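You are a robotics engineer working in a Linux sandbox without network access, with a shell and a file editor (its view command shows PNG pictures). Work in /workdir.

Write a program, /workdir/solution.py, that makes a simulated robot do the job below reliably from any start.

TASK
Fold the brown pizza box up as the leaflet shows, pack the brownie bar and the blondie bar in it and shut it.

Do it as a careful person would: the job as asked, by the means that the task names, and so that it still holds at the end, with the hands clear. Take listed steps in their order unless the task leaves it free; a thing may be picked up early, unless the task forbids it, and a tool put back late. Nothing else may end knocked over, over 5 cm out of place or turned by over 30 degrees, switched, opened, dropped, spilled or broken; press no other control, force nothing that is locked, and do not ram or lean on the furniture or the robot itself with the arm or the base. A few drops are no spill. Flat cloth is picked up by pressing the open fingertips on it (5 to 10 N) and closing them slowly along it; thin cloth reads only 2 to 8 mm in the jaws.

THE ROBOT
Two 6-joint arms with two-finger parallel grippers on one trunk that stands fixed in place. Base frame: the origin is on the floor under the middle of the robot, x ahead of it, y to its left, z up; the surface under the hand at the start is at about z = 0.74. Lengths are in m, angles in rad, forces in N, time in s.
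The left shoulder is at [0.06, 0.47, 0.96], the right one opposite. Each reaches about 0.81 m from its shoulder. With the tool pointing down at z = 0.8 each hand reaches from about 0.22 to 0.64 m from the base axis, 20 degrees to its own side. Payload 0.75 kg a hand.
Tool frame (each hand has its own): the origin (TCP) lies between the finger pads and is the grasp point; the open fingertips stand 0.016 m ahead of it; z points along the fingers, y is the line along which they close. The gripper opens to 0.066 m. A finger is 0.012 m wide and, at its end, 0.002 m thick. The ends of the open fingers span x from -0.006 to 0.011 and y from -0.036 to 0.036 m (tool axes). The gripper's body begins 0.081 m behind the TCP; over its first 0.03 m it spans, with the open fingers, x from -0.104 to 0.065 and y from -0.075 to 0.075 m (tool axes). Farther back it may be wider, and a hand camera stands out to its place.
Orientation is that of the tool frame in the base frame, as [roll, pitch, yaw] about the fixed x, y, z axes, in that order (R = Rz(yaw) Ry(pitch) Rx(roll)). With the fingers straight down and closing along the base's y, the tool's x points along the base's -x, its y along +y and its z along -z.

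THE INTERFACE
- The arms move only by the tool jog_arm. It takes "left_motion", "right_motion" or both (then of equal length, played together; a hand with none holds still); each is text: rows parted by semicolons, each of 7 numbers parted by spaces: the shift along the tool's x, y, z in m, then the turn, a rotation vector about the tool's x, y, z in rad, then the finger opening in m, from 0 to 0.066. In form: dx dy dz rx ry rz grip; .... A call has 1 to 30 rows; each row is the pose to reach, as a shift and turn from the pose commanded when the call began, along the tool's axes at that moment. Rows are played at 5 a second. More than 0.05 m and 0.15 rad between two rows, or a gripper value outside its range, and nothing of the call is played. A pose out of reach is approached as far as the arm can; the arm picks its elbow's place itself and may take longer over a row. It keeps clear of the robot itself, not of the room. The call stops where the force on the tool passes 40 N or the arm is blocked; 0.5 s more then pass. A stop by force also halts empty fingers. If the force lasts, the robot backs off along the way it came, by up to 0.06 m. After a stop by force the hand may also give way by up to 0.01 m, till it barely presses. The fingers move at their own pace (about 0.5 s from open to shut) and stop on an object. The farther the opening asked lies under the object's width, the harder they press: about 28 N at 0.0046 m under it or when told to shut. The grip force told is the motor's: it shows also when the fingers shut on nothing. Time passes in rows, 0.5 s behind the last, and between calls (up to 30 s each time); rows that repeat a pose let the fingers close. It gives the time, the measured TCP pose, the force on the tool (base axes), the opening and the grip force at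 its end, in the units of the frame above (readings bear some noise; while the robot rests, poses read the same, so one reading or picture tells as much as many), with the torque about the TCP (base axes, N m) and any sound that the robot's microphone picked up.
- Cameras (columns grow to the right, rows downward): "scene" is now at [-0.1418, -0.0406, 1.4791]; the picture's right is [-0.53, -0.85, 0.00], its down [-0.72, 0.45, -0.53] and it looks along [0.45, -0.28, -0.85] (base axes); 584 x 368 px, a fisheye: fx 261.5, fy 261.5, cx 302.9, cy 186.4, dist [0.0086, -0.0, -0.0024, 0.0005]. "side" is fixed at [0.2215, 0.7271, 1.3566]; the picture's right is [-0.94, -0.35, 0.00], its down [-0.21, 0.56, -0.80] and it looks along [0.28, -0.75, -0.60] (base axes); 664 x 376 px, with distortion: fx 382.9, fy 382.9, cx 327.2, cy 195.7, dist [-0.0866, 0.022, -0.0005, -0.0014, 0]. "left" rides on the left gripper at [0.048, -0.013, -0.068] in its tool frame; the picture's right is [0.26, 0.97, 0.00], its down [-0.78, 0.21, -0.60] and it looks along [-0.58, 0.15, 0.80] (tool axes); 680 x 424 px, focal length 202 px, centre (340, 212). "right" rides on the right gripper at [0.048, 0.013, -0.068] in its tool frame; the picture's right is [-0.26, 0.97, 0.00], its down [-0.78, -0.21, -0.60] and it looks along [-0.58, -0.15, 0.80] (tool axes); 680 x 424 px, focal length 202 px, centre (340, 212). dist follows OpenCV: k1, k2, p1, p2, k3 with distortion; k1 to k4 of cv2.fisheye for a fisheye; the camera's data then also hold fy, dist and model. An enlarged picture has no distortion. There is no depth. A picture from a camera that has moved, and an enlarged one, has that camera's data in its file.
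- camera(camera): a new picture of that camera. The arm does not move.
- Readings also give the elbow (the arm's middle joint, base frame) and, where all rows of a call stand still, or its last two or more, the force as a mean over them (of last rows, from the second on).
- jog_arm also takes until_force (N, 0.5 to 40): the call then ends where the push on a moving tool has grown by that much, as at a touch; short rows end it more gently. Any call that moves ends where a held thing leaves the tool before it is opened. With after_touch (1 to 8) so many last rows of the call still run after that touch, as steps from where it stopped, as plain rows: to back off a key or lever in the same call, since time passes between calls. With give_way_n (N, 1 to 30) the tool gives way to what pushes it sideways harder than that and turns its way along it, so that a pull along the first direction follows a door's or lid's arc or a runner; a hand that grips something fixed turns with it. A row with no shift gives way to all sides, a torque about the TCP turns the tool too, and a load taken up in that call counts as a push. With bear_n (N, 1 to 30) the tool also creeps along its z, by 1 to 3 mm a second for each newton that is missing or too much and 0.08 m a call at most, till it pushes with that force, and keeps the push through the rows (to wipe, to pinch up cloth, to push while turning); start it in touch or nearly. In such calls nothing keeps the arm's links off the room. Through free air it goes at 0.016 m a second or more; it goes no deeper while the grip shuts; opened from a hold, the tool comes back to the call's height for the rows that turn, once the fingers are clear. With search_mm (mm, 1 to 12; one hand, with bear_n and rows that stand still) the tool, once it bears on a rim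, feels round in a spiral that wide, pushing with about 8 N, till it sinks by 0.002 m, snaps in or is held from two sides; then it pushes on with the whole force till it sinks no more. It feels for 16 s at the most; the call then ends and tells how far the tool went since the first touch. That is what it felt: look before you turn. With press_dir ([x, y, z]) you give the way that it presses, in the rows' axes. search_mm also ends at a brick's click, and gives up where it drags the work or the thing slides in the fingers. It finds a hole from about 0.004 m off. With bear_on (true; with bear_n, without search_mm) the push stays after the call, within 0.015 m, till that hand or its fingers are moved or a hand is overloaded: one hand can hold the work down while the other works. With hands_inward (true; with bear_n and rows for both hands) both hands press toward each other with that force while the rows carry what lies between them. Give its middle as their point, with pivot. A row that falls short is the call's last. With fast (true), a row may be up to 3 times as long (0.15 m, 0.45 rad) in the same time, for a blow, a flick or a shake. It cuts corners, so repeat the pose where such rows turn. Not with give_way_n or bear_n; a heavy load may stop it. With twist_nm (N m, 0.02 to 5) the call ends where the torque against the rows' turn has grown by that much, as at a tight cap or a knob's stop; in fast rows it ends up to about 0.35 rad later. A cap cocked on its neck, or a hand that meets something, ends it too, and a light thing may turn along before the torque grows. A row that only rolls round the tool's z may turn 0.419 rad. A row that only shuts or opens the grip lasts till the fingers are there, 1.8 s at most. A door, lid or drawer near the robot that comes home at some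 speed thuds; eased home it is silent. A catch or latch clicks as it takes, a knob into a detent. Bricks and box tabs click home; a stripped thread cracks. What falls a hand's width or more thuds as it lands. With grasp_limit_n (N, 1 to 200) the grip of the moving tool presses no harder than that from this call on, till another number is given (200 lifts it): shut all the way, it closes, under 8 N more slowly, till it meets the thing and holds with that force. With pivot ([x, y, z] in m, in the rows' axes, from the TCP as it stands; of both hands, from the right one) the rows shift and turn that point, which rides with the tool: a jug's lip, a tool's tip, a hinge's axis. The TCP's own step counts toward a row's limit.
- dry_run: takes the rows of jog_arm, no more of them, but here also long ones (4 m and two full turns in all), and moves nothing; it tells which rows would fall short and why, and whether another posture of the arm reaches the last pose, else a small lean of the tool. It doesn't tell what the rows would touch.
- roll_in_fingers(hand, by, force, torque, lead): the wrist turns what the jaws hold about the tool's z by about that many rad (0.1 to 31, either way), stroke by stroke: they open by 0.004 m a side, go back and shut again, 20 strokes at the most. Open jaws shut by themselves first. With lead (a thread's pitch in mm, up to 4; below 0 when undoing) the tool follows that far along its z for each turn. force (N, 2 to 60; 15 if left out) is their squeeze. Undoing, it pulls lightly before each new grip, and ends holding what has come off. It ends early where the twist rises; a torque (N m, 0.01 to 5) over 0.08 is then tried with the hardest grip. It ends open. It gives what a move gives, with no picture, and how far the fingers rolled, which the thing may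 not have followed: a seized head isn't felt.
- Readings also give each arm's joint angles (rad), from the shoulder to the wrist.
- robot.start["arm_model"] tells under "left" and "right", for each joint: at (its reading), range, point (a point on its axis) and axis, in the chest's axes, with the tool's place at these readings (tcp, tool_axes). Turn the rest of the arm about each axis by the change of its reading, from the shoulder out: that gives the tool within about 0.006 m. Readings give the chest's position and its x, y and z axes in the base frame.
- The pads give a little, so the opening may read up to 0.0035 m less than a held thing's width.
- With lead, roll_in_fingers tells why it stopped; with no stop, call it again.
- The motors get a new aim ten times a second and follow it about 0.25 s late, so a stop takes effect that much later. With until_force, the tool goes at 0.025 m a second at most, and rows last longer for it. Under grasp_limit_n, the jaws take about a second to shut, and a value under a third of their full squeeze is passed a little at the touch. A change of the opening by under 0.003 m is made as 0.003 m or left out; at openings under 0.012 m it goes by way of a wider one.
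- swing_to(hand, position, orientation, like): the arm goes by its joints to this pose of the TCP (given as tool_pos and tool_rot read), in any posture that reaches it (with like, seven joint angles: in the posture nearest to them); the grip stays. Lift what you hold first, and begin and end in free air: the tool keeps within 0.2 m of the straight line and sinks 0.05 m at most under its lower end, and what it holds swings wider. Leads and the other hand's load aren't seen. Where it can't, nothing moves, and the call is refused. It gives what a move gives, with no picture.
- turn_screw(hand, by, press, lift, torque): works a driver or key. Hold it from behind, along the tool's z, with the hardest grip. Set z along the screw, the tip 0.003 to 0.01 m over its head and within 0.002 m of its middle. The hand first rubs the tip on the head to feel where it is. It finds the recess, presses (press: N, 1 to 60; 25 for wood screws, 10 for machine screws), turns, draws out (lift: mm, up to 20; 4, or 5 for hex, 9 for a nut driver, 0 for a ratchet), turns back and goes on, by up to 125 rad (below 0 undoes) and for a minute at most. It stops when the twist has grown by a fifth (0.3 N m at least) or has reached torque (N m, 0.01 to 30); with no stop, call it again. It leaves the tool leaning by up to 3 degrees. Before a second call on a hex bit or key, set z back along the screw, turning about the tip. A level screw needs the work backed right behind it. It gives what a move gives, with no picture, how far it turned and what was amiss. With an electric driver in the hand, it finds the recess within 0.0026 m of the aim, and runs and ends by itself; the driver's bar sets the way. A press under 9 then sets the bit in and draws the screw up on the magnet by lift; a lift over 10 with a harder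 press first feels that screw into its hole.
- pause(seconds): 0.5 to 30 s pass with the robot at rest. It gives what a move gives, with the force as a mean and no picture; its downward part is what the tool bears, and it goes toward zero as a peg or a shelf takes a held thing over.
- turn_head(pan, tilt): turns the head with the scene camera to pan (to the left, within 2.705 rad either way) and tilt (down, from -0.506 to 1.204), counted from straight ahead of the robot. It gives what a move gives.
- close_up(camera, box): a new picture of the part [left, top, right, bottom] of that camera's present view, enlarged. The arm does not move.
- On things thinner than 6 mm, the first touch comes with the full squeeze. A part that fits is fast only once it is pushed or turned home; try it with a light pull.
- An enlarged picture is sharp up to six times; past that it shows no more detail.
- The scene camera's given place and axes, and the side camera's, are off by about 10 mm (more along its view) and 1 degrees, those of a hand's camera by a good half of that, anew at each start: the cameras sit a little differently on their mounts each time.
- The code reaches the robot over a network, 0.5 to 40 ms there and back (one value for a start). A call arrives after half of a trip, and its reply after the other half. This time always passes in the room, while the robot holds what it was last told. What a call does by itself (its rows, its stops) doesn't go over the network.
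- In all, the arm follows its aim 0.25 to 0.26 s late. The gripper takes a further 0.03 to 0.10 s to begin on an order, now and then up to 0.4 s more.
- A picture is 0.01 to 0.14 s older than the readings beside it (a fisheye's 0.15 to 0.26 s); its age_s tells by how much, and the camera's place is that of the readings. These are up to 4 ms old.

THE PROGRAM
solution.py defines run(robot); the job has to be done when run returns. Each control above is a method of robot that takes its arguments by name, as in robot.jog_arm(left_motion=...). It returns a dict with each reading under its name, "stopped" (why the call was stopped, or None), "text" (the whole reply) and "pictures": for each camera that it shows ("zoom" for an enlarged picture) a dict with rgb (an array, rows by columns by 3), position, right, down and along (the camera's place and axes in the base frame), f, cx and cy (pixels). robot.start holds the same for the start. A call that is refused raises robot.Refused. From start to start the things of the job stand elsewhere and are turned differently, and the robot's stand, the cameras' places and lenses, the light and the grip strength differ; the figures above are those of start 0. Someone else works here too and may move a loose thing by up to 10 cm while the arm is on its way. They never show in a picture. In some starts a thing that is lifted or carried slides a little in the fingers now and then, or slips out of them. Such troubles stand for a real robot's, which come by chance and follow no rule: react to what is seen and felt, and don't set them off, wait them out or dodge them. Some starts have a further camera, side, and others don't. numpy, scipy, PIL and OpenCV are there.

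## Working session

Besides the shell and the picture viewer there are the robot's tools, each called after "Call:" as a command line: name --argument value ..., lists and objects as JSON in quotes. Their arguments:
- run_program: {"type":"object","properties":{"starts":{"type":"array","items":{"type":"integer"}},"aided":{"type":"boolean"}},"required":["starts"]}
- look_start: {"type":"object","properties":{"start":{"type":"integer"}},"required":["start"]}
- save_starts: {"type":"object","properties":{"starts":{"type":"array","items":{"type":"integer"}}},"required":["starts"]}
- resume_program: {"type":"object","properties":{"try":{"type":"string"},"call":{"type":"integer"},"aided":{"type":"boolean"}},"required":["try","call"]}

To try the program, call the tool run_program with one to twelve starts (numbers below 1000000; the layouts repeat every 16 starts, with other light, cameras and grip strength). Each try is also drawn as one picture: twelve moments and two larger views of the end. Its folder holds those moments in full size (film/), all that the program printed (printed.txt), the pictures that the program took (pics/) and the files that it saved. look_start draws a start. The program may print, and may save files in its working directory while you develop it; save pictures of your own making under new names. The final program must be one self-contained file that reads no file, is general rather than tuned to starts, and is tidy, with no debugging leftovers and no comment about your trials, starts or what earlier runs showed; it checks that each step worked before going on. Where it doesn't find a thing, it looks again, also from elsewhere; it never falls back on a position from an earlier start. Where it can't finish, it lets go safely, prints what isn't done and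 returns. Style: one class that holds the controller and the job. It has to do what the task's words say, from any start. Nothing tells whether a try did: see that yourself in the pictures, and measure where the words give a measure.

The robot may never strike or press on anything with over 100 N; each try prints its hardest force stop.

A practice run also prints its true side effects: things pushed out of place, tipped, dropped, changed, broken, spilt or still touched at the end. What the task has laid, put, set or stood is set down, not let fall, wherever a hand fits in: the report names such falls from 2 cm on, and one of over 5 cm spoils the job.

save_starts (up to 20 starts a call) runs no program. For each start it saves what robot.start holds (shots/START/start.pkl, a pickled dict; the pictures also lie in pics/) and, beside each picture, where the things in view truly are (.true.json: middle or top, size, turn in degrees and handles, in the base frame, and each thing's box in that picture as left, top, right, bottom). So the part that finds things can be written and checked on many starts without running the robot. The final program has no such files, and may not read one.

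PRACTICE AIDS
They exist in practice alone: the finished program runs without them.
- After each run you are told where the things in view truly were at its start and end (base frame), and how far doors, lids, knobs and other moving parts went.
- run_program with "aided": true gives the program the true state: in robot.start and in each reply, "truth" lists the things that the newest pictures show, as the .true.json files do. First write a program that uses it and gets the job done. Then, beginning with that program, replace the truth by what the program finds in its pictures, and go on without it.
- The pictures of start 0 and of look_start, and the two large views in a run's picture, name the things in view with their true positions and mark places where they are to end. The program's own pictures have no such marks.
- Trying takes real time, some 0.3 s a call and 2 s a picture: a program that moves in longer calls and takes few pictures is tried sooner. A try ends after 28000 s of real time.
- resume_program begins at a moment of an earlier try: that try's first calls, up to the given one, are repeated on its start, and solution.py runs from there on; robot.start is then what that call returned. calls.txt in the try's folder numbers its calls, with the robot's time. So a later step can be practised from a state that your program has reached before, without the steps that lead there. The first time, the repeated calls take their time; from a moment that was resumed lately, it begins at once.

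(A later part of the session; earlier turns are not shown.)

```bash
cd /workdir && sed -n 561,1100p job.py
```

```text
        (inner, inner_gap), (outer, outer_gap) = (first_panel(poses, view.place, points + k * sideways * (2.5 * step + 1))
                                                  for k in (-1, 1))
        faces = axes[:, :, 2] * np.sign(dot(view.place - shifts, axes[:, :, 2]))[:, None]
        level = (outer >= 0) & (dot(faces[outer], faces[EDGES.panel]) > cos(10)) & (abs(outer_gap) < 12)
        joined = EDGES.crease & (outer == PARENTS[EDGES.panel])
        topmost = ~EDGES.crease & (outward[:, 2] > 0.6) & (dot(outward, rays) < -0.6) & (outer_gap > -2)
        topmost &= (inner == EDGES.panel) | (inner_gap > 0) & ((inner >= 0) | (outer < 0))
        usable = topmost | (inner == EDGES.panel) & (joined | (outer_gap > -2) & ~level)
        usable &= np.linalg.norm(np.cross(rays, along), axis=1) > 0.3
        topmost &= outer >= 0
        points = points + CARD / 2 * np.where(joined[:, None], unit(faces[EDGES.panel] + faces[outer] + 1e-9),
                                              normal * (np.sign(dot(sideways, normal)) * ~topmost)[:, None])

        offsets = np.arange(-reach - 4, reach + 4.1, 0.5)
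        middle, beside, ahead = (project(view, points + shift)[:, None, None] for shift in (0, sideways * step, along))
        pixels = middle + (beside - middle) * offsets[:, None, None] + (ahead - middle) * np.linspace(-2, 2, 5)[:, None]
        red, _, blue = np.moveaxis(sample(view.rgb, pixels) + 1e-3, -1, 0)
        lit = gaussian_filter1d(1.0 * is_robot(red, blue).any(2), 2, axis=1) < 0.02
        light, brown = np.log(red).mean(2), np.log(red / blue).mean(2)

        def slope(profile, width):
            return gaussian_filter1d(profile, width, axis=1, order=1, mode='nearest')

        scores = np.select([kind[:, None] for kind in (outer < 0, topmost, level)],
                           [-16 * slope(brown, 2), -50 * slope(slope(light, 1.5), 1.5), 250 * slope(slope(light, 3), 3)],
                           30 * abs(slope(light, 2))) * lit
        usable &= lit[:, len(offsets) // 2]
        found, clear = peaks(scores[:, 8:-8] * np.exp(-0.5 * (offsets[8:-8] / reach) ** 2), offsets[8:-8], 0.3)
        clear &= usable
        return SimpleNamespace(panel=EDGES.panel[clear], points=points[clear], ways=(sideways / step)[clear],
                               misses=found[clear], expected=usable.sum())

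    def cover(self, view, poses):
        """How much more of what is brown than of the bare table the box would cover in a view."""
        red, _, blue = np.moveaxis(view.rgb[4::8, 4::8], -1, 0)
        evidence = np.clip((np.log(red / blue) - 0.22) * 9, -1, 1) * ~is_robot(red, blue)
        rows, columns = np.nonzero(evidence)
        rays = np.column_stack([(np.column_stack([columns, rows]) * 8 + 4.5 - view.centre) / view.focal, np.ones(len(rows))])
        return evidence[rows, columns][first_panel(poses, view.place, view.place + rays @ view.axes.T)[0] >= 0].sum()

    def fit(self, views, box, angles, slack, folds, reaches):
        """Fits the box, the cameras and some folds to views. Slack and folds tell how far they may be off."""
        def state():
            shifts, turns = change[3 + len(folds):].reshape(-1, 2, 3).transpose(1, 0, 2)
            return ([moved(view, shift, spin(np.radians(turned))) for view, shift, turned in zip(views, shifts, turns)],
                    box + change[:3], {**angles, **{name: angles[name] + more for name, more in zip(folds, change[3:])}})

        def slopes(edges, number):
            def turning(centre, axis):
                return np.radians(dot(np.cross(axis, edges.points - centre), edges.ways))

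            columns = [*edges.ways.T[:2], turning(poses[1][0], Z)]
            for name in folds:
                (point, direction), (axes, shift) = hinge_of(name), (part[NUMBERS[name]] for part in poses)
                columns.append(turning(axes @ point + shift, axes @ direction) * np.isin(edges.panel, carried_by(name)))
            camera = np.zeros((len(views), 6, len(edges.panel)))
            camera[number] = *edges.ways.T, *(turning(cameras[number].place, axis) for axis in np.eye(3))
            return np.vstack([columns, *-camera]).T

        spread = np.array([slack, slack, slack / 3, *folds.values(), *np.repeat([view.slack for view in views], 3)])
        change = np.zeros(len(spread))
        for reach in reaches:
            cameras, *shape = state()
            poses = panel_poses(*shape)
            found = [self.match_edges(camera, poses, reach) for camera in cameras]
            effects = np.vstack([slopes(edges, number) for number, edges in enumerate(found)]) * spread
            misses = np.concatenate([edges.misses for edges in found])
            for scale in (reach / 2, reach / 4):
                weights = 0.25 / (scale ** 2 + misses ** 2)
                step = np.linalg.solve(effects.T * weights @ effects + np.eye(len(spread)),
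                                       effects.T @ (weights * misses) - change / (spread + 1e-9))
                change, misses = change + step * spread, misses - effects @ step
        cameras, *shape = state()
        good, expected = np.sum(abs(misses) < 1.2), sum(edges.expected for edges in found)
        cover = sum(self.cover(camera, panel_poses(*shape)) for camera in cameras)
        return SimpleNamespace(views=cameras, box=shape[0], angles=shape[1], share=good / max(expected, 100),
                               good=good, expected=expected, cover=cover,  # dev
                               score=good - 0.45 * expected + 0.5 * cover)

    def from_above(self, view, height, centre, span, cell):
        """A level square of a view, rows along y and columns along x: its places, and how light, how
        yellow and how red they are against the bare table."""
        places = np.dstack(np.meshgrid(*[np.arange(-span, span + 0.1, cell)] * 2)) + centre[:2]
        pixels = project(view, np.dstack([places, np.full(places.shape[:2], TABLE + height)]))
        red, green, blue = np.moveaxis(sample(view.rgb, pixels) + 1e-3, -1, 0)
        return SimpleNamespace(places=places, cell=cell, light=red, yellow=np.log(green / blue), red=np.log(red / green))

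    def best_cover(self, top, evidence, shape, radius, yaws):
        """Where a shape covers the most evidence: how much, what share of its area that is, and its place and turn."""
        cells = int(radius / top.cell)
        grid = np.dstack(np.meshgrid(*[np.arange(-cells, cells + 1) * top.cell] * 2))
        padded = cv2.copyMakeBorder(np.float32(evidence), *[cells] * 4, cv2.BORDER_CONSTANT)
        found = []
        for yaw in yaws:
            weights = np.float32(shape(grid @ turn(Z, yaw)[:2, :2]))
            _, score, _, (column, row) = cv2.minMaxLoc(cv2.matchTemplate(padded, weights, cv2.TM_CCORR))
            found.append((score, score / weights[weights > 0].sum(), *top.places[row, column], yaw))
        score, share, *place = max(found)
        return SimpleNamespace(score=score, share=share, place=np.array(place))

    def find_box(self, view, turns, state):
        """Where the box, in that state and turned by no more than that, best covers what is brown in a view."""
        top = self.from_above(view, 0, WALL_WORK, 500, 4)
        evidence = np.clip((top.yellow + top.red - 0.17) * 9, -1, 1) * (top.light > 0.45)
        origin, frame = self.box_frame()
        points = origin + (top.places - WALL_WORK[:2]).reshape(-1, 2) @ frame[:, :2].T
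        shown = first_panel(panel_poses(self.box, {**self.angles, **state}), view.place, points)[0] >= 0
        return self.best_cover(top, evidence, lambda places: sample(shown.reshape(evidence.shape), places / 4 + 125.5),
                               400, self.box[2] + np.arange(-turns, turns + 1, 2))

    def find_bar(self, view, name, centre, span, cell):
        """The place and turn of a bar near a centre in a view, or None."""
        def shape(places):
            beyond = (abs(places) - BAR[:2] / 2).max(-1)
            return np.clip(0.5 - beyond / cell, 0, 1) * 2 - (beyond < 14)

        top = self.from_above(view, BAR[2], centre, span, cell)
        if name == 'brownie':
            evidence = (top.light > 0.12) & (top.light < 0.65) & (top.red > 0.2) & (top.red > top.yellow)
        else:
            evidence = (top.light > 0.5) & (top.red > 0.04) & (top.yellow > top.red + 0.2)
        found = self.best_cover(top, evidence, shape, 85, np.arange(-90, 90, cell))
        self.note(f'{name} {found.share:.2f} {found.place}')
        return found.place if found.share > 0.5 else None

    def finger_outline(self):
        """Points on the open fingertips' outline in the tool's frame, their directions and their side."""
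        rows = []
        for side in (-1, 1):
            near, far = np.array([6.17, OPEN / 2, 16]), np.array([-3.26, OPEN / 2, 16])
            outer, back = np.array([0.206, 0.435, -1]), np.array([-0.377, 0.11, -1])
            for first, last, count in ((near + 2.9 * V + 28 * outer, near + 2.9 * V + 1.5 * outer, 14),
                                       (near - 1.4 * U, far + 1.4 * U, 8), (far + 1.5 * back, far + 40 * back, 14)):
                rows += [(*place * (1, side, 1), *unit(last - first) * (1, side, 1), side)
                         for place in np.linspace(first, last, count)]
        rows = np.array(rows)
        return rows[:, :3], rows[:, 3:6], rows[:, 6:]

    def find_fingers(self, arm, views):
        """Finds the fingertips in a hand's pictures; returns their miss as a function of the camera's mount."""
        places, along, side = self.finger_outline()
        bright = np.minimum(np.max([view.rgb[..., 0] * view.exposure for view in views], 0), 164)

        def outline(mount, shifts=NONE):
            place, axes = self.camera_mount(arm, mount)
            view = SimpleNamespace(**{**vars(views[0]), 'place': place, 'axes': axes})
            pixels, ahead = project(view, places - shifts), project(view, places + along - shifts)
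            return pixels, ahead, unit(ahead - pixels)[..., ::-1] * (-1, 1) * side

        shifts = np.stack(np.meshgrid(*[np.arange(-18, 19, 1.5)] * 3), -1).reshape(-1, 1, 3)
        pixels, _, normals = outline(np.zeros(6), shifts)
        contrast = sample(bright, pixels + 3 * normals) - sample(bright, pixels - 3 * normals)
        mount = np.append(shifts[contrast.sum(1).argmax(), 0], NONE)
        for reach in (5, 3, 2):
            pixels, _, normals = outline(mount)
            offsets = np.arange(-reach - 3, reach + 3.1, 0.25)
            profile = sample(bright, pixels[:, None] + normals[:, None] * offsets[:, None])
            found, clear = peaks(gaussian_filter1d(profile, 3, axis=1, order=1)[:, 12:-12], offsets[12:-12], 3)
            seen = pixels + normals * found[:, None]

            def misses(mount):
                return across(*outline(mount)[:2], seen)[clear]

            mount = least_squares(lambda mount: np.append(misses(mount), mount[3:] * 50), mount, loss='soft_l1',
                                  f_scale=0.4, x_scale='jac').x
        if np.sum(abs(misses(mount)) < 1) < 40:
            raise Setback(f'the {arm.name} camera does not show its fingertips')
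        arm.mount = mount
        return misses

    def adjust(self, sights, fingers):
        """Fits the joints' offsets, the cameras' mounts and the box's place to where the cameras saw themselves."""
        def misses(values):
            origin, frame = self.box_frame(values[24:])
            rows = []
            for arm, (offsets, mount) in zip(self.arms, values[:24].reshape(2, 2, 6)):
                rows += [offsets / 0.035, mount / np.repeat((5, 0.01), 3), fingers[arm.name](mount)]
                for joints, seen_place, seen_axes in sights[arm.name].values():
                    place, axes = self.camera_pose(arm, joints, offsets, mount)
                    rows += [(place + 100 * axes[:, 2] - origin - frame @ (seen_place + 100 * seen_axes[:, 2])) / 0.7,
                             spin_of(axes.T @ frame @ seen_axes) / 0.003]
            return np.concatenate(rows)

        start = np.concatenate([part for arm in self.arms for part in (arm.offsets, arm.mount)] + [self.box])
        result = least_squares(misses, start, loss='soft_l1', f_scale=1.5, x_scale='jac', max_nfev=12)
        for arm, (offsets, mount) in zip(self.arms, result.x[:24].reshape(2, 2, 6)):
            arm.offsets, arm.mount = offsets, mount
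        self.box = result.x[24:]
        return result.cost / sum(map(len, sights.values()))

    def scene_views(self):
        """Pictures of the table, with the hands out of the way and the head turned another way each time."""
        self.park(*self.arms)
        for pan, tilt in GAZES:
            self.call('turn_head', pan=pan, tilt=tilt)
            self.call('pause', seconds=0.6)
            self.overview = self.scene_view(self.call('camera', camera='scene')['pictures']['scene'])
            yield self.overview

    def survey(self, turns, states=({},)):
        """Finds the box roughly, in whichever of the states it is."""
        for view in self.scene_views():
            found = max((self.find_box(view, turns, state) for state in states), key=lambda found: found.score)
            self.note(f'box {found.share:.2f} {found.place}')
            if found.share > 0.3:
                self.box = found.place
                return
        raise Setback('the box is nowhere to be seen')

    def tour(self, arm):
        """Pictures of the table from several postures of an arm."""
        origin, frame = self.box_frame()
        centre, home, views = (np.array([390, 20, TABLE]) - origin) @ frame, self.homeward(arm), []
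        for back, aside, height, lean, roll in ((40, 0, 190, 0, 0), (90, 50, 130, 15, 40), (30, -60, 120, 15, -40),
                                                (120, -30, 110, 30, -20), (20, 40, 100, 25, 10), (130, 0, 120, -5, 0)):
            axes = self.facing(arm, -Z * cos(lean) - home * sin(lean), np.cross(Z, home)) @ turn(Z, roll)
            self.swing(arm, centre + back * home + aside * np.cross(Z, home) + height * Z, axes, grip=OPEN)
            self.settle(arm, tries=1)
            views.append(self.hand_view(arm))
        self.park(arm)
        return views

    def sight(self, view, tilts):
        """A view of the flat blank with its camera put where it truly stood; None if that is unclear."""
        for tilt in tilts:
            fit = self.fit([moved(view, NONE, spin(np.radians(tilt)))], self.box, self.angles, 0, {}, (30, 20, 12, 6, 3, 2))
            if fit.share > 0.68:
                self.note(f'{fit.good} of {fit.expected} {tilt}')
                return fit.views[0]
        return None

    def calibrate(self):
        """Looks at the flat blank from several postures to learn where the hands and the cameras truly are."""
        views = {arm.name: self.tour(arm) for arm in self.arms}
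        fingers = {arm.name: self.find_fingers(arm, views[arm.name]) for arm in self.arms}
        sights, misfit = {name: {} for name in views}, np.inf
< truncated lines 237-248 >
...w = self.box_view()
        view.slack = 15, 1.5
        true = self.sight(view, np.divide(tilts, 4))
        if min(map(len, sights.values())) < 3 or misfit > 20 or not true:
            raise Setback('the views of the blank do not agree')
        self.scene_error = true.place - view.place, true.axes @ view.axes.T

    def interpret(self, views, choices, slack):
        """The best fit of the box to views. Each choice lists states that some folds may be in, the likeliest first."""
        def worth(fit):
            return fit.score + 6 * sum(all(abs(fit.angles[name] - angle) < 6 for name, angle in states[0].items())
                                       for states in choices)

        def best_of(states, box, angles, reaches):
            return max((self.fit(views, box, {**angles, **state}, slack, folds, reaches) for state in states), key=worth)

        folds = {name: 3 for name, angle in self.angles.items() if angle and not (self.locked and name in LOCKED)}
        folds.update({name: 8 for states in choices for state in states for name in state})
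        best = best_of(choices[0] if choices else [{}], self.box, self.angles, (3 * slack, 1.5 * slack, 4, 2))
        for states in choices:
            best = best_of([{}, *states], best.box, best.angles, (8, 4, 2))
        for name in ('back', 'lid', 'flap'):
            if best.share < 0.8 and name in folds:
                states = [{name: best.angles[name] + more} for more in (0, -14, -7, 7, 14)]
                best = best_of(states, best.box, best.angles, (15, 8, 4, 2))
        return best

    def update(self, views, choices, slack):
        """Takes the box's place and folds from views of the hands' cameras and one of the scene camera."""
        views = [*views, self.box_view()]
        fit = self.interpret(views, choices, slack)
        self.note_fit(views, fit, choices, slack)
        if fit.share < 0.5:
            raise Setback('the box is not where it was')
        self.box, self.angles = fit.box, fit.angles
        return fit.views

    def locate(self, arm, *choices):
        """Finds the box and its folds from where a hand is, and its place as that hand has to reckon with it."""
        view = self.hand_view(arm)
        true = self.update([view], choices, 5)[0]
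        error = true.place - view.place + 100 * (true.axes - view.axes)[:, 2]
        self.box = self.box - (*error[:2], 0)

    def hover(self, arm, point, axes, tip=TIP, grip=None, choices=()):
        """Goes to a place near the work and finds the box anew from there."""
        self.travel(arm, point, axes, tip, grip)
        self.settle(arm, tries=1)
        self.locate(arm, *choices)

    def look(self, *choices):
        """Finds the box and its folds from high above, with each hand in turn. The hands end parked."""
        views = []
        self.park(*self.arms)
        for arm in self.arms:
            home = self.homeward(arm)
            self.travel(arm, 70 * home + 175 * Z, self.facing(arm, 0.1 * home - Z, np.cross(Z, home)))
            self.settle(arm, tries=1)
            views.append(self.hand_view(arm))
            self.park(arm)
        self.update(views, choices, 10)

    def find_anew(self, *choices):
        """Finds the box again, wherever it now is."""
        self.survey(30, choices[0])
        self.look(*choices)

    def on_panel(self, name, spot, angles=None):
        """Where a spot of the flat blank now is in the box's frame, and how its panel is turned."""
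        axes, shift = (part[NUMBERS[name]] for part in panel_poses(NONE, {**self.angles, **(angles or {})}))
        return axes @ (*spot, CARD / 2) + shift - TABLE * Z, axes

    # --------------------------------------------------------------- folding

    def hold(self, arm, u, v, lean, force=25, closing=U):
        """Presses the floor of the box on the table with shut fingers; afresh, if they have been shoved."""
        pressing = arm.force.any() and np.linalg.norm(self.reading[arm.name + '_force']) < force + 8
        if pressing and np.linalg.norm(self.pose(arm, TIP)[0] - (u, v, 0)) < 20:
            return
        axes = self.facing(arm, -np.array([*lean, 1]), closing)
        self.travel(arm, np.array([u, v, 15.0]), axes, grip=0, height=15 if arm.force.any() else 90)
        self.settle(arm, tries=1)
        self.line(arm, np.array([u, v, 4.0]), step=6)
        self.line(arm, force=-force * Z)
        self.play()
        self.note(f"hold {force} {np.round(self.reading[arm.name + '_force'])}", arm)

    def carry(self, arms, goal, pull):
        """Moves the hands that hold the box along with it to a goal, and makes up for what they lag behind."""
        start, holds = self.box, [(self.pose(arm, TIP)[0], *self.pose(arm, TIP, arm.aim), arm.force) for arm in arms]
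        steps = int(max(np.linalg.norm(goal[:2] - start[:2]) / 6, abs(goal[2] - start[2]) / 1.5)) + 1
        for part in np.arange(1, steps + 1) / steps:
            self.box = start + (goal - start) * part
            for arm, (_, point, axes, press) in zip(arms, holds):
                way = unit(point - self.pose(arm, TIP, arm.aim)[0])
                self.queue(arm, self.solve(arm, point - axes @ TIP, axes), 0, press + pull * way)
        for _ in range(2):
            self.play()
            for arm, (touch, *_) in zip(arms, holds):
                lag = np.clip(touch - self.pose(arm, TIP)[0], -15, 15) * (1, 1, 0)
                self.note(f'lag {lag}')
                self.line(arm, self.pose(arm, TIP, arm.aim)[0] + lag, force=arm.force, step=6)
        self.play()
        for arm in arms:
            arm.aim = self.joints(arm)

    def drag(self, goal, leeway=20):
        """Slides the box to a goal if it is far off: by its front wall once that is locked, else under two fingertips."""
        for attempt in range(3):
            if np.linalg.norm((goal - self.box) * (1, 1, 2.5)) < (14 if attempt else leeway):
                return
            if self.locked:
                self.clamp(0, 1)
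                self.carry([self.right], goal, 0)
                self.unclamp()
            else:
                for arm, v in zip(self.arms, (85, -130) if max(self.angles.values()) < 12 else (200, -25)):
                    for u, lean in itertools.product((0, 25, 50, 75), np.outer((0.3, 0.45, 0.12), self.homeward(arm))):
                        if self.comfortable(arm, np.array([u, v, 0]), self.facing(arm, -Z - lean, U)):
                            break
                    self.hold(arm, u, v, lean[:2], force=14)
                    arm.aim = self.joints(arm)
                    self.line(arm, force=-9 * Z)
                self.play()
                self.carry(self.arms, goal, 3.5)
                for arm in self.arms:
                    self.let_go(arm)
                self.play()
            self.look()

    def let_go(self, arm, height=90):
        self.line(arm, rows=2)
        self.rise(arm, height)

    def hook(self, arm, inward, lean):
        """Tool axes and fingertip corner for catching an edge with the inside of the outer finger."""
        along = np.cross(Z, inward)
        along = along * np.sign(along @ self.homeward(arm))
        skew = unit(inward - 0.25 * along)
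        fingers = unit(-Z * cos(lean) - np.cross(np.cross(skew, along), skew) * sin(lean) + 0.11 * skew)
        axes = self.facing(arm, fingers, unit(skew + 0.11 * Z))
        return axes, np.array([6.2 if axes[2, 0] < 0 else -3.3, -np.sign(axes[:, 1] @ inward) * OPEN / 2, 16])

    def catch(self, arm, edge, inward, corner, push):
        """Slides a fingertip over the table against a flat panel's edge and presses on it, so that friction
        can lift the panel. Returns where the fingertip then is."""
        holder = self.other(arm)
        self.line(arm, edge - 8 * inward + 8 * Z, tip=corner, step=12)
        self.line(arm, edge - 8 * inward - 4 * Z, tip=corner, step=4)
        self.play()
        arm.aim = self.joints(arm)
        level = self.pose(arm, corner)[0][2] * Z
        self.note(f'level {level[2]:.1f}')
        self.line(arm, edge + 3 * inward + level, tip=corner, force=4 * inward - 2 * Z, step=2.5)
        self.play()
        self.note('caught', arm, corner, edge)
        arm.aim = self.joints(arm)
        self.line(arm, force=push * inward - 2 * Z, rows=4)
        self.line(holder, force=holder.force[2] * Z - 0.5 * push * inward, rows=4)
        return self.pose(arm, corner)[0]

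    def pry(self, arm, states, edge, inward, radius, lean):
        """Gets a flat panel off the table. Friction carries it up and leaves it ajar; a second, lighter
        stroke then has its edge on the face of the finger."""
        axes, corner = self.hook(arm, inward, lean)
        holder, pressing = self.other(arm), self.other(arm).force
        for attempt in range(7):
            spot, push = edge + np.cross(Z, inward) * 5 * (attempt % 3), 14.0 + min(attempt, 3)
            outside = spot - 8 * inward
            self.travel(arm, outside + 55 * Z, axes, corner, OPEN, height=55 if attempt else 90)
            self.settle(arm, tries=1)
            self.locate(arm, states)
            if sum(self.angles[name] for name in states[0]) > 15:
                return
            start = self.catch(arm, spot, inward, corner, push)
            for rise in (1, 2, 3.5, 5.5, 8, 11, 14, 17, 20, 23):
                angle = np.degrees(np.arcsin(rise / radius))
                goal = start + radius * (1 - cos(angle)) * inward + rise * Z
                self.line(arm, goal, tip=corner, force=push * (cos(angle) * inward - sin(angle) * Z) + min(3, rise / 8) * Z)
            self.play()
            self.note('lift', arm, corner, goal)
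            self.line(holder, force=pressing - 2 * inward, rows=3)
            self.line(arm, goal + 2 * Z, tip=corner, rows=3)
            self.line(arm, outside + goal[2] * Z, tip=corner)
            self.line(arm, outside, tip=corner, step=8)
            self.line(arm, edge + 2 * inward, tip=corner, step=5)
            for angle in np.arange(8, 69, 6):
                goal = edge + (radius * (1 - cos(angle)) + 2) * inward + max(0, radius * sin(angle) - 9) * Z
                self.line(arm, goal, tip=corner, force=np.interp(angle, (25, 70), (7, 2)) * inward, step=6)
            self.play()
            self.note('scoop', arm, corner, goal)
            self.line(holder, force=pressing)
            self.line(arm, outside + goal[2] * Z, tip=corner)
        raise Setback('a panel would not come off the table')

    def bend(self, name, goal, peak, stroke):
        """Bends a crease to a peak, farther if need be, until it springs back to about its goal."""
        for attempt in itertools.count():
            if self.angles[name] > goal - 5:
                return
            if attempt == 3:
                raise Setback(f'the {name} does not stay up')
            stroke(name, peak)
            if self.angles[name] > 0.75 * goal:
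                peak += min(goal - self.angles[name], 8)

    def pry_side(self, name):
        sign = SIDES[name.split()[0]]
        arm, v = self.left if sign > 0 else self.right, 57 - 7 * sign
        self.stand_by(arm)
        self.hold(self.other(arm), -70 * sign, v, (-0.05 - 0.27 * sign, 0.08 - 0.55 * sign), force=27)
        self.pry(arm, sweep(name, 0, 40), np.array([143.0 * sign, v, 0]), -sign * U, 52, 23 + 9 * sign)

    def crease_side(self, name, peak):
        """Bends a side wall far over and holds it there, so that it springs back to about upright."""
        sign = SIDES[name.split()[0]]
        arm = self.left if sign > 0 else self.right
        if arm.force.any():
            self.stand_by(arm)
        self.hold(self.other(arm), *((-20, -70, (-0.12, -0.4)) if sign > 0 else (40, 84, (-0.1, 0.55))))
        inward, hinge = -sign * U, np.array([91.0 * sign, 62 * arm.sign, CARD / 2])
        axes, corner = self.hook(arm, inward, 23 + 9 * sign)

        def wall(angle, radius=38):
            return hinge + radius * (sin(angle) * Z - cos(angle) * inward) - sin(angle) * inward - cos(angle) * Z

        self.hover(arm, wall(15, 62) + 50 * Z, axes, corner, OPEN)
        self.line(arm, wall(15, 60), axes, corner)
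        for angle in np.linspace(30, 125, 12):
            self.line(arm, wall(angle), tip=corner)
        self.settle(arm, tries=1)
        self.note('125', arm, corner, wall(125))
        self.line(arm, wall(peak), tip=corner, rows=3)
        self.settle(arm, tries=3)
        self.call('pause', seconds=4)
        self.note('peak', arm, corner, wall(peak))
        self.line(arm, wall(105), tip=corner)
        self.line(arm, wall(60, 42), tip=corner)
        self.rise(arm, 90)
        self.settle(arm, tries=1)
        self.locate(arm, sweep(name, 86, 30))

    def raise_sides(self):
        self.drag(WALL_WORK)
        for name in ('near side', 'far side'):
            if self.angles[name] < 15:
                self.pry_side(name)
        for name in ('far side', 'near side'):
            self.bend(name, 85, 141, self.crease_side)

    def pinch_fold(self, arm, name, spot, fingers, camera, peak, seconds=4):
        """Pinches a panel at a spot and bends it over its hinge, so that it springs back to 0.6 of that."""
        def grasp(angle, back=0):
            sides = {side: np.interp(angle, (60, 120), (self.angles[side], 89)) for side in ('near side', 'far side')}
            point, axes = self.on_panel(name, spot, {**sides, name: angle})
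            return point - back * (axes @ jaws)[:, 2], axes @ jaws

        jaws = tool_axes(fingers, np.cross(fingers, camera))
        self.hover(arm, *grasp(self.angles[name], 55), grip=36)
        start = self.angles[name]
        self.line(arm, *grasp(start), step=12)
        self.line(arm, grip=0)
        self.line(arm, rows=3)
        for angle in np.linspace(start, peak, int(peak - start) // 6 + 1):
            self.line(arm, *grasp(angle))
        self.play()
        self.call('pause', seconds=seconds)
        self.note('peak', arm, TIP, grasp(peak)[0])
        for angle in np.linspace(peak, 0.6 * peak, 10):
            self.line(arm, *grasp(angle))
        self.line(arm, grip=OPEN / 2)
        self.line(arm, rows=2)
        self.line(arm, *grasp(0.6 * peak, 60), grip=OPEN)
        self.settle(arm, tries=1)
        self.locate(arm, [{name: angle} for angle in (0.6 * peak - 4, 0.45 * peak, start)])

    def fold_ear(self, name, peak):
        which, end, _ = name.split()
        arm, sign = self.right if end == 'front' else self.left, SIDES[which]
        if end == 'front':
            self.hold(self.left, 40, 84, (-0.1, 0.55))
        else:
            self.stand_by(arm)
            self.clamp(6 - 62 * sign, 15)
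        fingers = -sign * U - 0.12 * (1 + sign) * arm.sign * V
        self.pinch_fold(arm, name, (119 * sign, 127 * arm.sign), fingers, sign * arm.sign * V, peak)
        if end == 'back':
            self.stand_by(arm)
            self.unclamp()

    def fold_front_ears(self):
        self.drag(WALL_WORK)
        for which in SIDES:
```

```bash
cd /workdir && sed -n 1101,1650p job.py
```

```text
            self.bend(which + ' front ear', 75, 135, self.fold_ear)

    def raise_front(self):
        arm = self.right
        self.hold(self.left, 40, 84, (-0.1, 0.55))
        if self.angles['front'] > 30:
            return
        self.pry(arm, FRONT_STATES[-3:], np.array([76, -202.3, 0]), V, 54, 8)
        axes = self.facing(arm, -Z + 0.55 * V, V)
        corner = TIP - V * np.sign(axes[1, 1]) * OPEN / 2
        self.line(arm, np.array([0, -215.0, 55]), axes, corner)
        self.line(arm, np.array([0, -212.0, 5]), tip=corner, step=10)
        self.line(arm, np.array([0, -178.0, 7]), tip=corner, step=8)
        for angle in range(12, 91, 6):
            self.line(arm, np.array([0, -95.5 - 72 * cos(angle), 72 * sin(angle)]), tip=corner, force=V * angle / 70)
        self.settle(arm, tries=1)
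        self.call('pause', seconds=3)
        self.note('front up', arm, corner)
        self.line(arm, np.array([0, -135.0, 65]), tip=corner)
        self.line(arm, np.array([0, -185.0, 65]), tip=corner)
        self.rise(arm, 125)
        self.settle(arm, tries=1)
        self.locate(arm, FRONT_STATES[-5:])
        if self.angles['front'] < 30:
            raise Setback('the front wall did not come up')

    def astride(self, upper, lower):
        """The right hand's pose that has its fingertips at two points, one either side of a crease along u."""
        return dict(point=(upper + lower) / 2, grip=np.linalg.norm(upper - lower),
                    axes=self.facing(self.right, np.cross(upper - lower, U), upper - lower))

    def roll_inner_wall(self):
        """One finger pushes the inner wall over and, when that is level, draws the front wall back against
        the other finger, so that the ears slip under. The jaws end shut on the double wall."""
        arm = self.right
        poses = [self.astride(np.array([55.0, *step[:2]]), np.array([55.0, *step[2:]])) for step in ROLL]
        self.travel(arm, **poses[0])
        self.settle(arm, tries=1)
        for attempt in itertools.count():
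            for pose in poses[1:11 if attempt else 10]:
                self.line(arm, **pose, step=8, rows=3)
            self.line(arm, rows=6)
            self.play()
            self.note(f'roll {self.opening(arm):.0f}', arm, TIP, pose['point'])
            if attempt and self.pose(arm, TIP)[0][2] < 49 + attempt:
                break
            for pose in poses[8::-1]:
                self.line(arm, **pose, step=12)
            if attempt == 3:
                self.play()
                raise Setback('the inner wall catches on the ears')
            self.play()  # dev
            self.note('back')
        for pose in poses[11:]:
            self.line(arm, **pose, step=8, rows=3)
        self.line(arm, grip=0, rows=3)
        self.line(arm, rows=4)
        self.play()
        self.note(f'pinch {self.opening(arm):.1f}', arm)
        if self.pose(arm, TIP)[0][2] > 40 or not 3 < self.opening(arm) < 9:
            raise Setback('the inner wall did not come down')

    def press_tabs(self):
        """Presses on top of the lightly pinched double wall until its tabs sit in their slots."""
        arm, spot, aside = self.left, np.array([-55, -88, 57.0]), np.array([-70, 30, 110.0])
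        self.let_go(arm)
        self.limit_grip(self.right, 3)
        self.travel(arm, aside, self.facing(arm, np.array([0.36, -0.4, -1]), U), grip=0)
        self.line(arm, spot + 18 * Z)
        self.settle(arm)
        self.line(arm, spot, step=5)
        self.line(arm, force=-30 * Z)
        self.line(arm, rows=3)
        self.play()
        self.note(f'pressed {self.opening(self.right):.1f}', arm)
        self.line(self.right, grip=OPEN, rows=3)
        self.play(grasp_limit_n=200)
        self.let_go(arm, 75)
        self.line(arm, aside)
        self.stand_by(arm)
        self.rise(self.right, 90)

    def lock_front(self):
        """Raises the front wall and rolls the inner wall over the ears, until the tabs are heard or seen to be in."""
        def latched():
            return self.angles['front'] > 80 and (self.clicks > 1 or self.angles['top'] + self.angles['inner'] > 172)

        self.drag(WALL_WORK)
        if not latched():
            self.raise_front()
            self.clicks = 0
            self.roll_inner_wall()
            self.press_tabs()
            self.look([LOCKED, *FRONT_STATES[1:]])
        if not latched():
            raise Setback('the tabs did not catch')
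        self.locked = True
        self.angles.update(LOCKED)

    def fold_back_ears(self):
        self.drag(WALL_WORK)
        for which in SIDES:
            self.bend(which + ' back ear', 73, 150, self.fold_ear)

    def clamp(self, u, force):
        """Holds the box down by its front wall with the right hand."""
        arm = self.right
        self.travel(arm, np.array([u, -92.3, 33]), self.facing(arm, -Z, V), grip=40)
        self.settle(arm)
        self.line(arm, grip=0, rows=4)
        self.line(arm, force=-force * Z)
        self.play()

    def unclamp(self):
        self.line(self.right, rows=2)
        self.line(self.right, grip=40, rows=4)
        self.rise(self.right, 90)

    def firm_front(self):
        """Presses the top of the front wall level again, since clamping makes it ride up."""
        arm, spot = self.right, np.array([0, -92.3, 56])
        self.hover(arm, spot + 35 * Z, self.facing(arm, -Z, U), grip=0)
        self.line(arm, spot + 10 * Z)
        self.settle(arm)
        self.line(arm, spot, step=5)
        self.line(arm, force=-25 * Z)
        self.line(arm, force=arm.force, rows=3)
        self.play()
        self.note(f"firmed {np.round(self.reading[arm.name + '_force'])}", arm)
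        self.let_go(arm)

    def pry_lid(self):
        """Lifts the flat lid by friction on the flap's edge, so far that it stays ajar."""
        arm, edge = self.left, np.array([0, 374.3, 0])
        axes, corner = self.hook(arm, -V, 8)
        for attempt in range(7):
            self.hold_floor()
            self.hover(arm, edge + 40 * V + 130 * Z, axes, corner, OPEN, [AJAR_STATES])
            if self.on_panel('flap', edge[:2])[0][2] > 15:
                return
            self.hover(arm, edge + 8 * V + 45 * Z, axes, corner)
            start = self.catch(arm, edge + 5 * (attempt % 3) * U, -V, corner, 13)
            for angle in (0.3, 0.6, 1, 1.5, 2.2, 3, 4, 5, *range(7, 30, 2), *range(30, 52, 3)):
                along = cos(angle) * V + sin(angle) * Z
                self.line(arm, start + 227.6 * (along - V), tip=corner, force=-np.interp(angle, (30, 50), (13, 6)) * along)
            self.play()
            self.note('up', arm, corner, start + 227.6 * (along - V))
            self.line(self.right, force=self.right.force[2] * Z)
            self.line(arm, rows=10)
            for angle, radius in ((42, 235), (33, 255), (28, 285)):
                self.line(arm, (0, 146.7, 0) + radius * (cos(angle) * V + sin(angle) * Z), tip=corner)
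        raise Setback('the lid would not come off the table')

    def raise_back(self):
        """Takes the lid by its flap and pulls the back wall upright with it."""
        arm, ajar = self.left, self.angles['back'] + self.angles['lid']

        def grasp(back, away=0):
            lid, flap = (np.interp(back, (0, 40, 90), angles) for angles in ((ajar, 8, 10), (50 - ajar, 15, -20)))
            point, axes = self.on_panel('flap', (0, 350), {'back': back, 'lid': lid, 'flap': flap})
            return point + away * axes[:, 1], self.facing(arm, -axes[:, 1], axes[:, 2])

        axes = grasp(0)[1]
        lower = TIP - V * np.sign(axes[2, 1]) * 20
        outside, under = (np.maximum(self.on_panel('flap', (0, v))[0] + shift, (-np.inf, 0, 2))
                          for v, shift in ((374, 14 * (V - Z)), (355, -9 * Z)))
        self.travel(arm, outside + 6 * Z, axes, lower, grip=40, height=outside[2] + 60)
        self.settle(arm, tries=1)
        self.line(arm, outside, tip=lower, step=4)
        self.line(arm, under, tip=lower, step=6)
        self.line(arm, *grasp(0), grip=0, rows=6)
        self.line(arm, rows=3)
        self.play()
        self.note('pinched', arm)
        for back in range(0, 91, 5):
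            self.line(arm, *grasp(back), force=np.interp(back, (20, 70), (0, 6)) * (cos(back) * V + sin(back) * Z))
        self.play()
        self.call('pause', seconds=4)
        self.note('held', arm)
        for back in range(85, 49, -5):
            self.line(arm, *grasp(back))
        self.line(arm, grip=40, rows=3)
        self.line(arm, *grasp(50, 70), grip=OPEN)
        self.settle(arm, tries=1)
        self.locate(arm, AJAR_STATES)

    def raise_lid(self):
        if self.angles['back'] < 15:
            self.drag(LID_WORK)
            self.firm_front()
            self.pry_lid()
            self.raise_back()
        if self.angles['back'] < 15:
            raise Setback('the back wall did not come up')

    def hold_floor(self):
        """Holds the box down while its lid is worked on, unless the bars weigh it down."""
        if not self.packed:
            self.hold(self.right, 0, -20, (-0.1, -0.35), force=21, closing=V)

    def fold_lid_part(self, name, peak):
        self.hold_floor()
        if name == 'flap':
            self.pinch_fold(self.left, name, (0, 355), -V, -U, peak)
        else:
            sign = SIDES[name.split()[0]]
            if self.angles[name] < 28:
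                self.pinch_fold(self.left, name, (122 * sign, 297), -V + 0.12 * sign * U, sign * U, 100, 0.5)
            if self.angles[name] > 28:
                self.pinch_fold(self.left, name, (125 * sign, 299), -V - (0.3 * sign + 0.04) * U, sign * U, peak, 12)

    def fold_lid(self):
        self.drag(LID_WORK, 30)
        for which in SIDES:
            self.bend(which + ' wing', 91, 154, self.fold_lid_part)
        self.bend('flap', 60, 115, self.fold_lid_part)
        self.park(*self.arms)

    # --------------------------------------------------------------- packing

    def in_box(self, place):
        """A place and turn on the table as a point and axes in the box's frame."""
        origin, frame = self.box_frame()
        return (np.array([*place[:2], TABLE]) - origin) @ frame, turn(Z, place[2] - self.box[2])

    def spot_bar(self, name):
        """Finds a bar with the scene camera."""
        for view in self.scene_views():
            if (place := self.find_bar(view, name, WALL_WORK, 600, 4)) is not None:
                return place
        raise Setback(f'the {name} bar is nowhere to be seen')

    def box_distance(self, places, boxes):
        """How far places on the table are from the box as it slides through those poses."""
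        points = np.column_stack([places.reshape(-1, 2), np.full(places.size // 2, TABLE)])
        poses = [panel_poses(box, self.angles) for box in boxes]
        covered = np.any([first_panel(pose, 1e6 * Z, points)[0] >= 0 for pose in poses], 0)
        edges = cKDTree(np.vstack([edge_points(pose)[:, :2] for pose in poses]))
        return edges.query(places)[0] * ~covered.reshape(places.shape[:-1])

    def bare_table(self, top):
        """Where a view from above shows the bare table, leaving a margin round the leaflet's bluer paper."""
        pale = (top.light > 0.55) & (top.yellow + top.red < 0.21)
        tint = cv2.blur(top.yellow, (5, 5))
        paper = cv2.erode(np.uint8(pale & (tint < np.median(tint[pale]) - 0.04)), np.ones((3, 3)))
        return pale & (cv2.distanceTransform(1 - paper, cv2.DIST_L2, 5) > 50 / top.cell)

    def free_places(self, place, boxes):
        """Roomy places for a bar on the bare table, clear of the box; first those that the nearer arm reaches best."""
        top = self.from_above(self.overview, 0, WALL_WORK, 400, 4)
        own = (abs((top.places - place[:2]) @ turn(Z, place[2])[:2, :2]) < BAR[:2] / 2 + 20).all(2)
        free = (own | self.bare_table(top)) & (self.box_distance(top.places, boxes) > 24)
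        room = cv2.distanceTransform(np.uint8(np.pad(free, 1)), cv2.DIST_L2, 5)[1:-1, 1:-1] * top.cell
        reach = top.places - (60, 470 * np.sign(place[1]))
        room = np.min([sample(room, (top.places + step * unit(reach) - top.places[0, 0]) / top.cell + 0.5)
                       for step in (-42, 0, 42)], 0)
        worth = np.minimum(room, 52) - 0.02 * np.linalg.norm(top.places - place[:2], axis=2)
        goals = np.dstack([top.places, np.degrees(np.arctan2(reach[..., 1], reach[..., 0]))])
        bands = [(room > 38) & (np.linalg.norm(reach, axis=2) < limit) for limit in range(570, 700, 20)]
        return [goals[band][worth[band].argmax()] for band in bands if band.any()]

    def comfortable(self, arm, point, axes):
        """Whether a hand can come down to a pose with a bent arm and wrist, clear of the robot's plate."""
        origin, frame = self.box_frame()
        point, axes = origin + frame @ (point - axes @ TIP), frame @ axes
        corners = point + HAND @ axes.T
        postures = np.array([inverse(point + up * Z, axes, arm.sign, UPRIGHT) for up in (0, 75)])
        return ((postures > JOINT_LOW + (0.1, 0.1, 0.24, 0.1, 2.05, 0.15)).all() and (postures < JOINT_HIGH - 0.08).all()
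                and ((corners[:, 0] > PLATE[0] + 15) | (corners[:, 2] > PLATE[1] + 8)).all())

    def plan_move(self, place, goals, steepest):
        """The most upright way to take a bar to one of the goals: the arm, its tool's axes in the bar's
        frame at either end, and the goal. None if there is no way."""
        leans = itertools.product((9, 0, 18, -9, -18, *range(22, steepest + 1, 4)), (0, 6, -6, 12, -12, 16, -16),
                                  (0, 4, -4, 8, -8, 12, -12))
        leans = sorted(leans, key=lambda lean: abs(lean[0] - 5) + 4 * abs(lean[1]) + 1.5 * abs(lean[2]))
        point, axes = self.in_box(place)
        for goal, (along, *asides), arm in itertools.product(goals, leans, (self.right, self.left)):
            first, last = (tool_axes((sin(along), sin(aside), -cos(along)), V) for aside in asides)
            end, end_axes = self.in_box(goal)
            for take in (first, turn(Z, 180) @ first):
                if self.comfortable(arm, point + 8 * Z, axes @ take) and self.comfortable(arm, end + 8 * Z, end_axes @ last):
                    return SimpleNamespace(arm=arm, take=take, put=last, goal=goal)
        return None

    def holds_bar(self, arm):
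        return 41 < self.opening(arm) < 57 and self.reading[arm.name + '_grip_force'] > 1.5

    def pick_bar(self, name, place, planner):
        """Grips a bar gently across its middle and lifts it; returns the planner's way of moving it."""
        height, arm = 80, None
        for _ in range(12):
            if height > 40:
                plan = planner(place)
                if not plan:
                    raise Setback(f'the {name} bar is out of reach')
                if arm and arm is not plan.arm:
                    self.park(arm)
            point, axes = self.in_box(place)
            self.travel(plan.arm, point + height * Z, axes @ plan.take, grip=OPEN, height=height if arm is plan.arm else 90)
            arm = plan.arm
            self.settle(arm)
            seen = self.find_bar(self.hand_view(arm), name, place, 180, 1.5)
            if seen is None:
                place, height, arm = self.spot_bar(name), 80, None
                continue
            change = seen - place
            change[2] = (change[2] + 90) % 180 - 90
            place = place + change
            if np.linalg.norm(change) > (40 if height > 40 else 10):
                height = 80
            elif height > 40:
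                height = 36
            elif self.grip_bar(arm, place, plan.take):
                return plan
            else:
                height = 80
        raise Setback(f'the {name} bar could not be picked up')

    def grip_bar(self, arm, place, grasp):
        point, axes = self.in_box(place)
        self.line(arm, point + 30 * Z, axes @ grasp)
        self.line(arm, point + max(8, 36 * abs(grasp[2, 1])) * Z, step=8)
        self.settle(arm)
        self.limit_grip(arm, 4)
        self.line(arm, grip=0)
        self.line(arm, rows=6)
        self.play()
        self.note(f"gripped {self.reading[arm.name + '_grip_width']} {self.reading[arm.name + '_grip_force']}", arm, TIP, point)
        if self.holds_bar(arm):
            self.line(arm, point + 30 * Z, step=6)
            self.play()
        if not self.holds_bar(arm):
            self.line(arm, grip=OPEN, rows=3)
        return self.holds_bar(arm)

    def move_bar(self, name, place, planner):
        """Takes a bar to where the planner says; returns where it is then seen."""
        plan = self.pick_bar(name, place, planner)
        arm, (point, axes) = plan.arm, self.in_box(plan.goal)
        self.travel(arm, point + 70 * Z, axes @ plan.put, height=75)
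        self.settle(arm, tries=1)
        if self.holds_bar(arm):
            self.line(arm, point + 24 * Z, step=12)
            self.settle(arm, tries=1)
            self.line(arm, point + (8 + 15 * abs(plan.put[1, 2])) * Z, step=4)
            self.line(arm, rows=2)
            self.play()
            self.note('down', arm, TIP, point)
        self.line(arm, grip=61, rows=4)
        self.line(arm, rows=2)
        self.rise(arm, 80)
        self.limit_grip(arm, 200)
        self.line(arm, grip=OPEN)
        self.settle(arm, tries=1)
        if self.lies_inside(plan.goal):
            self.locate(arm)
        seen = self.find_bar(self.hand_view(arm), name, plan.goal, 150, 1.5)
        self.park(arm)
        return self.spot_bar(name) if seen is None else seen

    def clear_table(self):
        """Moves a bar aside if it lies where the blank is to be folded."""
        boxes = np.linspace(self.box, WALL_WORK, 6)
        outline = np.array(list(itertools.product(np.linspace(-0.5, 0.5, 5), repeat=2))) * BAR[:2]
        for name in BARS:
            place = self.spot_bar(name)
            for attempt in itertools.count():
                gap = self.box_distance(place[:2] + outline @ turn(Z, place[2])[:2, :2].T, boxes).min()
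                self.note(f'gap {gap:.0f}')
                if gap > 5:
                    break
                if attempt == 3:
                    raise Setback(f'the {name} bar is in the way')
                place = self.move_bar(name, place, lambda start: self.plan_move(start, self.free_places(start, boxes), 46))

    def lies_inside(self, place):
        point, axes = self.in_box(place)
        return (abs(point[:2]) + abs(axes[:2, :2]) @ BAR[:2] / 2 < 80).all()

    def plan_packing(self, place):
        """A way for a bar into the box or, if it lies too far off for that, to a nearer place."""
        slots = [v for v in (-30, 42) if all(abs(v - taken) > 55 for taken in self.packed.values())]
        return (self.plan_move(place, [self.box + turn(Z, self.box[2]) @ (0, v, 0) for v in slots], 26)
                or self.plan_move(place, self.free_places(place, [self.box]), 46))

    def pack(self):
        self.drag(LID_WORK, 30)
        for name in BARS:
            if name not in self.packed:
                place = self.spot_bar(name)
                for attempt in itertools.count():
                    if self.lies_inside(place):
                        break
                    if attempt == 4:
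                        raise Setback(f'the {name} bar is not in the box')
                    place = self.move_bar(name, place, self.plan_packing)
                self.note(f'packed {self.in_box(place)[0]} {place[2] - self.box[2]:.0f}')
                self.packed[name] = self.in_box(place)[0][1]

    # -------------------------------------------------------------- shutting

    def behind_lid(self, along, back, lid):
        point, axes = self.on_panel('lid', (0, 146.7 + along), {'back': back, 'lid': lid})
        return point - 3 * axes[:, 2]

    def swing_lid(self):
        """Pushes the lid over from behind until its wings are in, while the right hand stops the box."""
        arm, stop = self.left, self.right
        back, lid = self.angles['back'], self.angles['lid']
        states = [state for state in LID_SWING if sum(state[1:]) > back + lid] or LID_SWING[-1:]
        if back + lid < 45:
            approach = self.behind_lid(182, back, lid) + np.array([(0, 40, 30), (0, 14, -30), (0, -12, -24)])
        else:
            outward = sin(back + lid) * V - cos(back + lid) * Z
            approach = self.behind_lid(states[0][0], back, lid) + np.outer((45, 25, 8), outward)
        self.travel(arm, approach[0], self.facing(arm, -V * sin(55) - Z * cos(55), U), grip=0)
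        self.line(arm, approach[1])
        self.travel(stop, np.array([0, -125.0, 60]), self.facing(stop, V * sin(52) - Z * cos(52), U), grip=OPEN)
        self.settle(arm, stop, tries=1)
        self.line(stop, np.array([0, -110.0, 26]))
        self.line(stop, np.array([0, -98.0, 26]), step=4)
        self.line(arm, approach[2])
        for state in states:
            self.line(arm, self.behind_lid(*state), step=10 if state[2] < 50 else 6)
            if state[2] == 45:
                self.line(arm, rows=2)
                self.play()
                self.note('wings', arm, TIP, self.behind_lid(*state))
                if (self.pose(arm, TIP)[0] - self.behind_lid(*state)) @ unit(V + Z) > 8:
                    raise Setback('the wings did not go in')
        self.play()
        self.angles.update(back=90.0, lid=64.0)

    def straddle(self, lid, flap, above=0):
        """The right hand's pose with one fingertip on the lid and the other on its flap."""
        spots = (self.on_panel(name, (0, v), {'lid': lid, 'flap': flap}) for name, v in (('lid', 294), ('flap', 357)))
        return self.astride(*(point - axes[:, 2] + above * Z for point, axes in spots))

    def tuck_flap(self):
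        """The right jaws take the lid over, squeeze its flap in and bring both down, while the left hand
        backs the box."""
        stop, arm, flap = self.left, self.right, self.angles['flap']
        self.line(arm, np.array([0, -135.0, 45]))
        self.line(arm, np.array([0, -135.0, 130]))
        self.line(arm, **self.straddle(64, flap, 35))
        self.settle(arm, tries=1)
        self.line(arm, **self.straddle(64, flap, 8), step=10)
        self.line(arm, **self.straddle(68, flap + 4), step=5)
        self.play()
        self.note('landed', arm, TIP, self.straddle(68, flap + 4)['point'])
        for point in ((0, 50, 105), (0, 125, 70), (0, 115, 38)):
            self.line(stop, np.array(point), step=14)
        self.settle(stop, tries=1)
        self.line(stop, np.array([0, 96.5, 38]), force=-1.5 * V, step=4)
        self.play()
        self.note('backed', stop)
        for state in ((68, 85), (69, 100), (71, 111), (75, 113), (81, 110)):
            self.line(arm, **self.straddle(*state), force=1.5 * V, rows=3)
        self.play()
        self.note('tucked', arm, TIP, self.straddle(*state)['point'])
        for lid, tilt, grip in ((82, 20, 42), (82, 8, OPEN), (86, 8, OPEN), (90, 8, OPEN)):
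            way = cos(tilt) * V + sin(tilt) * Z
            point = self.behind_lid(148, 90, lid) - 2 * Z - way * grip / 2
            self.line(arm, point, self.facing(arm, np.cross(way, U), way), grip=grip, rows=3)
        self.settle(arm, tries=3)
        self.call('pause', seconds=4)
        self.note('pressed', arm, TIP, point)
        self.line(stop, rows=4)
        self.line(stop, np.array([0, 130.0, 50]), step=6)
        self.line(stop, np.array([0, 200.0, 100]))
        self.play()
        self.line(arm, point + 25 * Z, step=6)
        self.line(arm, np.array([0, -170.0, 170]))
        self.park(stop)
        self.angles.update(back=88.0, lid=92.0, flap=88.0)

    def shut(self):
        if self.angles['back'] + self.angles['lid'] < 120:
            self.fold_lid()
        self.swing_lid()
        self.tuck_flap()
        self.look(LID_STATES)
        if self.angles['back'] + self.angles['lid'] < 175:
            raise Setback('the lid does not stay shut')

    # --------------------------------------------------------------- the job

    def prepare(self):
        """Finds the blank, makes room for it and brings it within easy reach of both arms."""
        self.survey(90)
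        self.calibrate()
        self.clear_table()
        start = self.box
        self.drag(WALL_WORK, 14)
        if np.linalg.norm(self.box[:2] - start[:2]) > 100:
            self.park(*self.arms)
            self.calibrate()

    def stages(self):
        """The job in the leaflet's order: what is done, by which method, and in which states that may leave the folds."""
        def either(part, high):
            return [sweep(f'{which} {part}', 0, high) for which in SIDES]

        flap = sweep('flap', 0, 70)
        return [('finding the box', self.prepare, []),
                ('raising the side walls', self.raise_sides, either('side', 85)),
                ('folding the front ears in', self.fold_front_ears, either('front ear', 80)),
                ('locking the front wall', self.lock_front, [[LOCKED, *FRONT_STATES[1:]]]),
                ('folding the back ears in', self.fold_back_ears, either('back ear', 86)),
                ('raising the back wall', self.raise_lid, [AJAR_STATES]),
                ('folding the wings and the flap in', self.fold_lid, [LID_STATES[-4:], *either('wing', 92), flap]),
                ('packing the bars', self.pack, [LID_STATES[-4:]]),
                ('shutting the lid', self.shut, [LID_STATES, [{'flap': 62}, {'flap': 88}]])]

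    def persist(self, step, unknowns):
        """Does a stage. After a setback the hands draw back, the box is found anew and the stage goes on."""
        for attempt in range(5):
            try:
                if attempt:
                    self.withdraw()
                if attempt and unknowns:
                    self.find_anew(*unknowns)
                return step()
            except (Setback, self.robot.Refused) as trouble:
                self.note(f'SETBACK {trouble}')
                last = trouble
        raise Setback(last)

    def run(self, first=0):
        stages = self.stages()
        for number, (_, step, unknowns) in enumerate(stages):
            if number < first:  # dev
                continue  # dev
            try:
                self.persist(step, unknowns)
                self.save(f'stage{number}')
            except Setback as trouble:
                print(f'Not done ({trouble}):', ', '.join(what for what, _, _ in stages[number:]))
                break
        try:
            self.withdraw()
        except (Setback, self.robot.Refused) as trouble:
            print(f'The hands could not be parked ({trouble}).')
```

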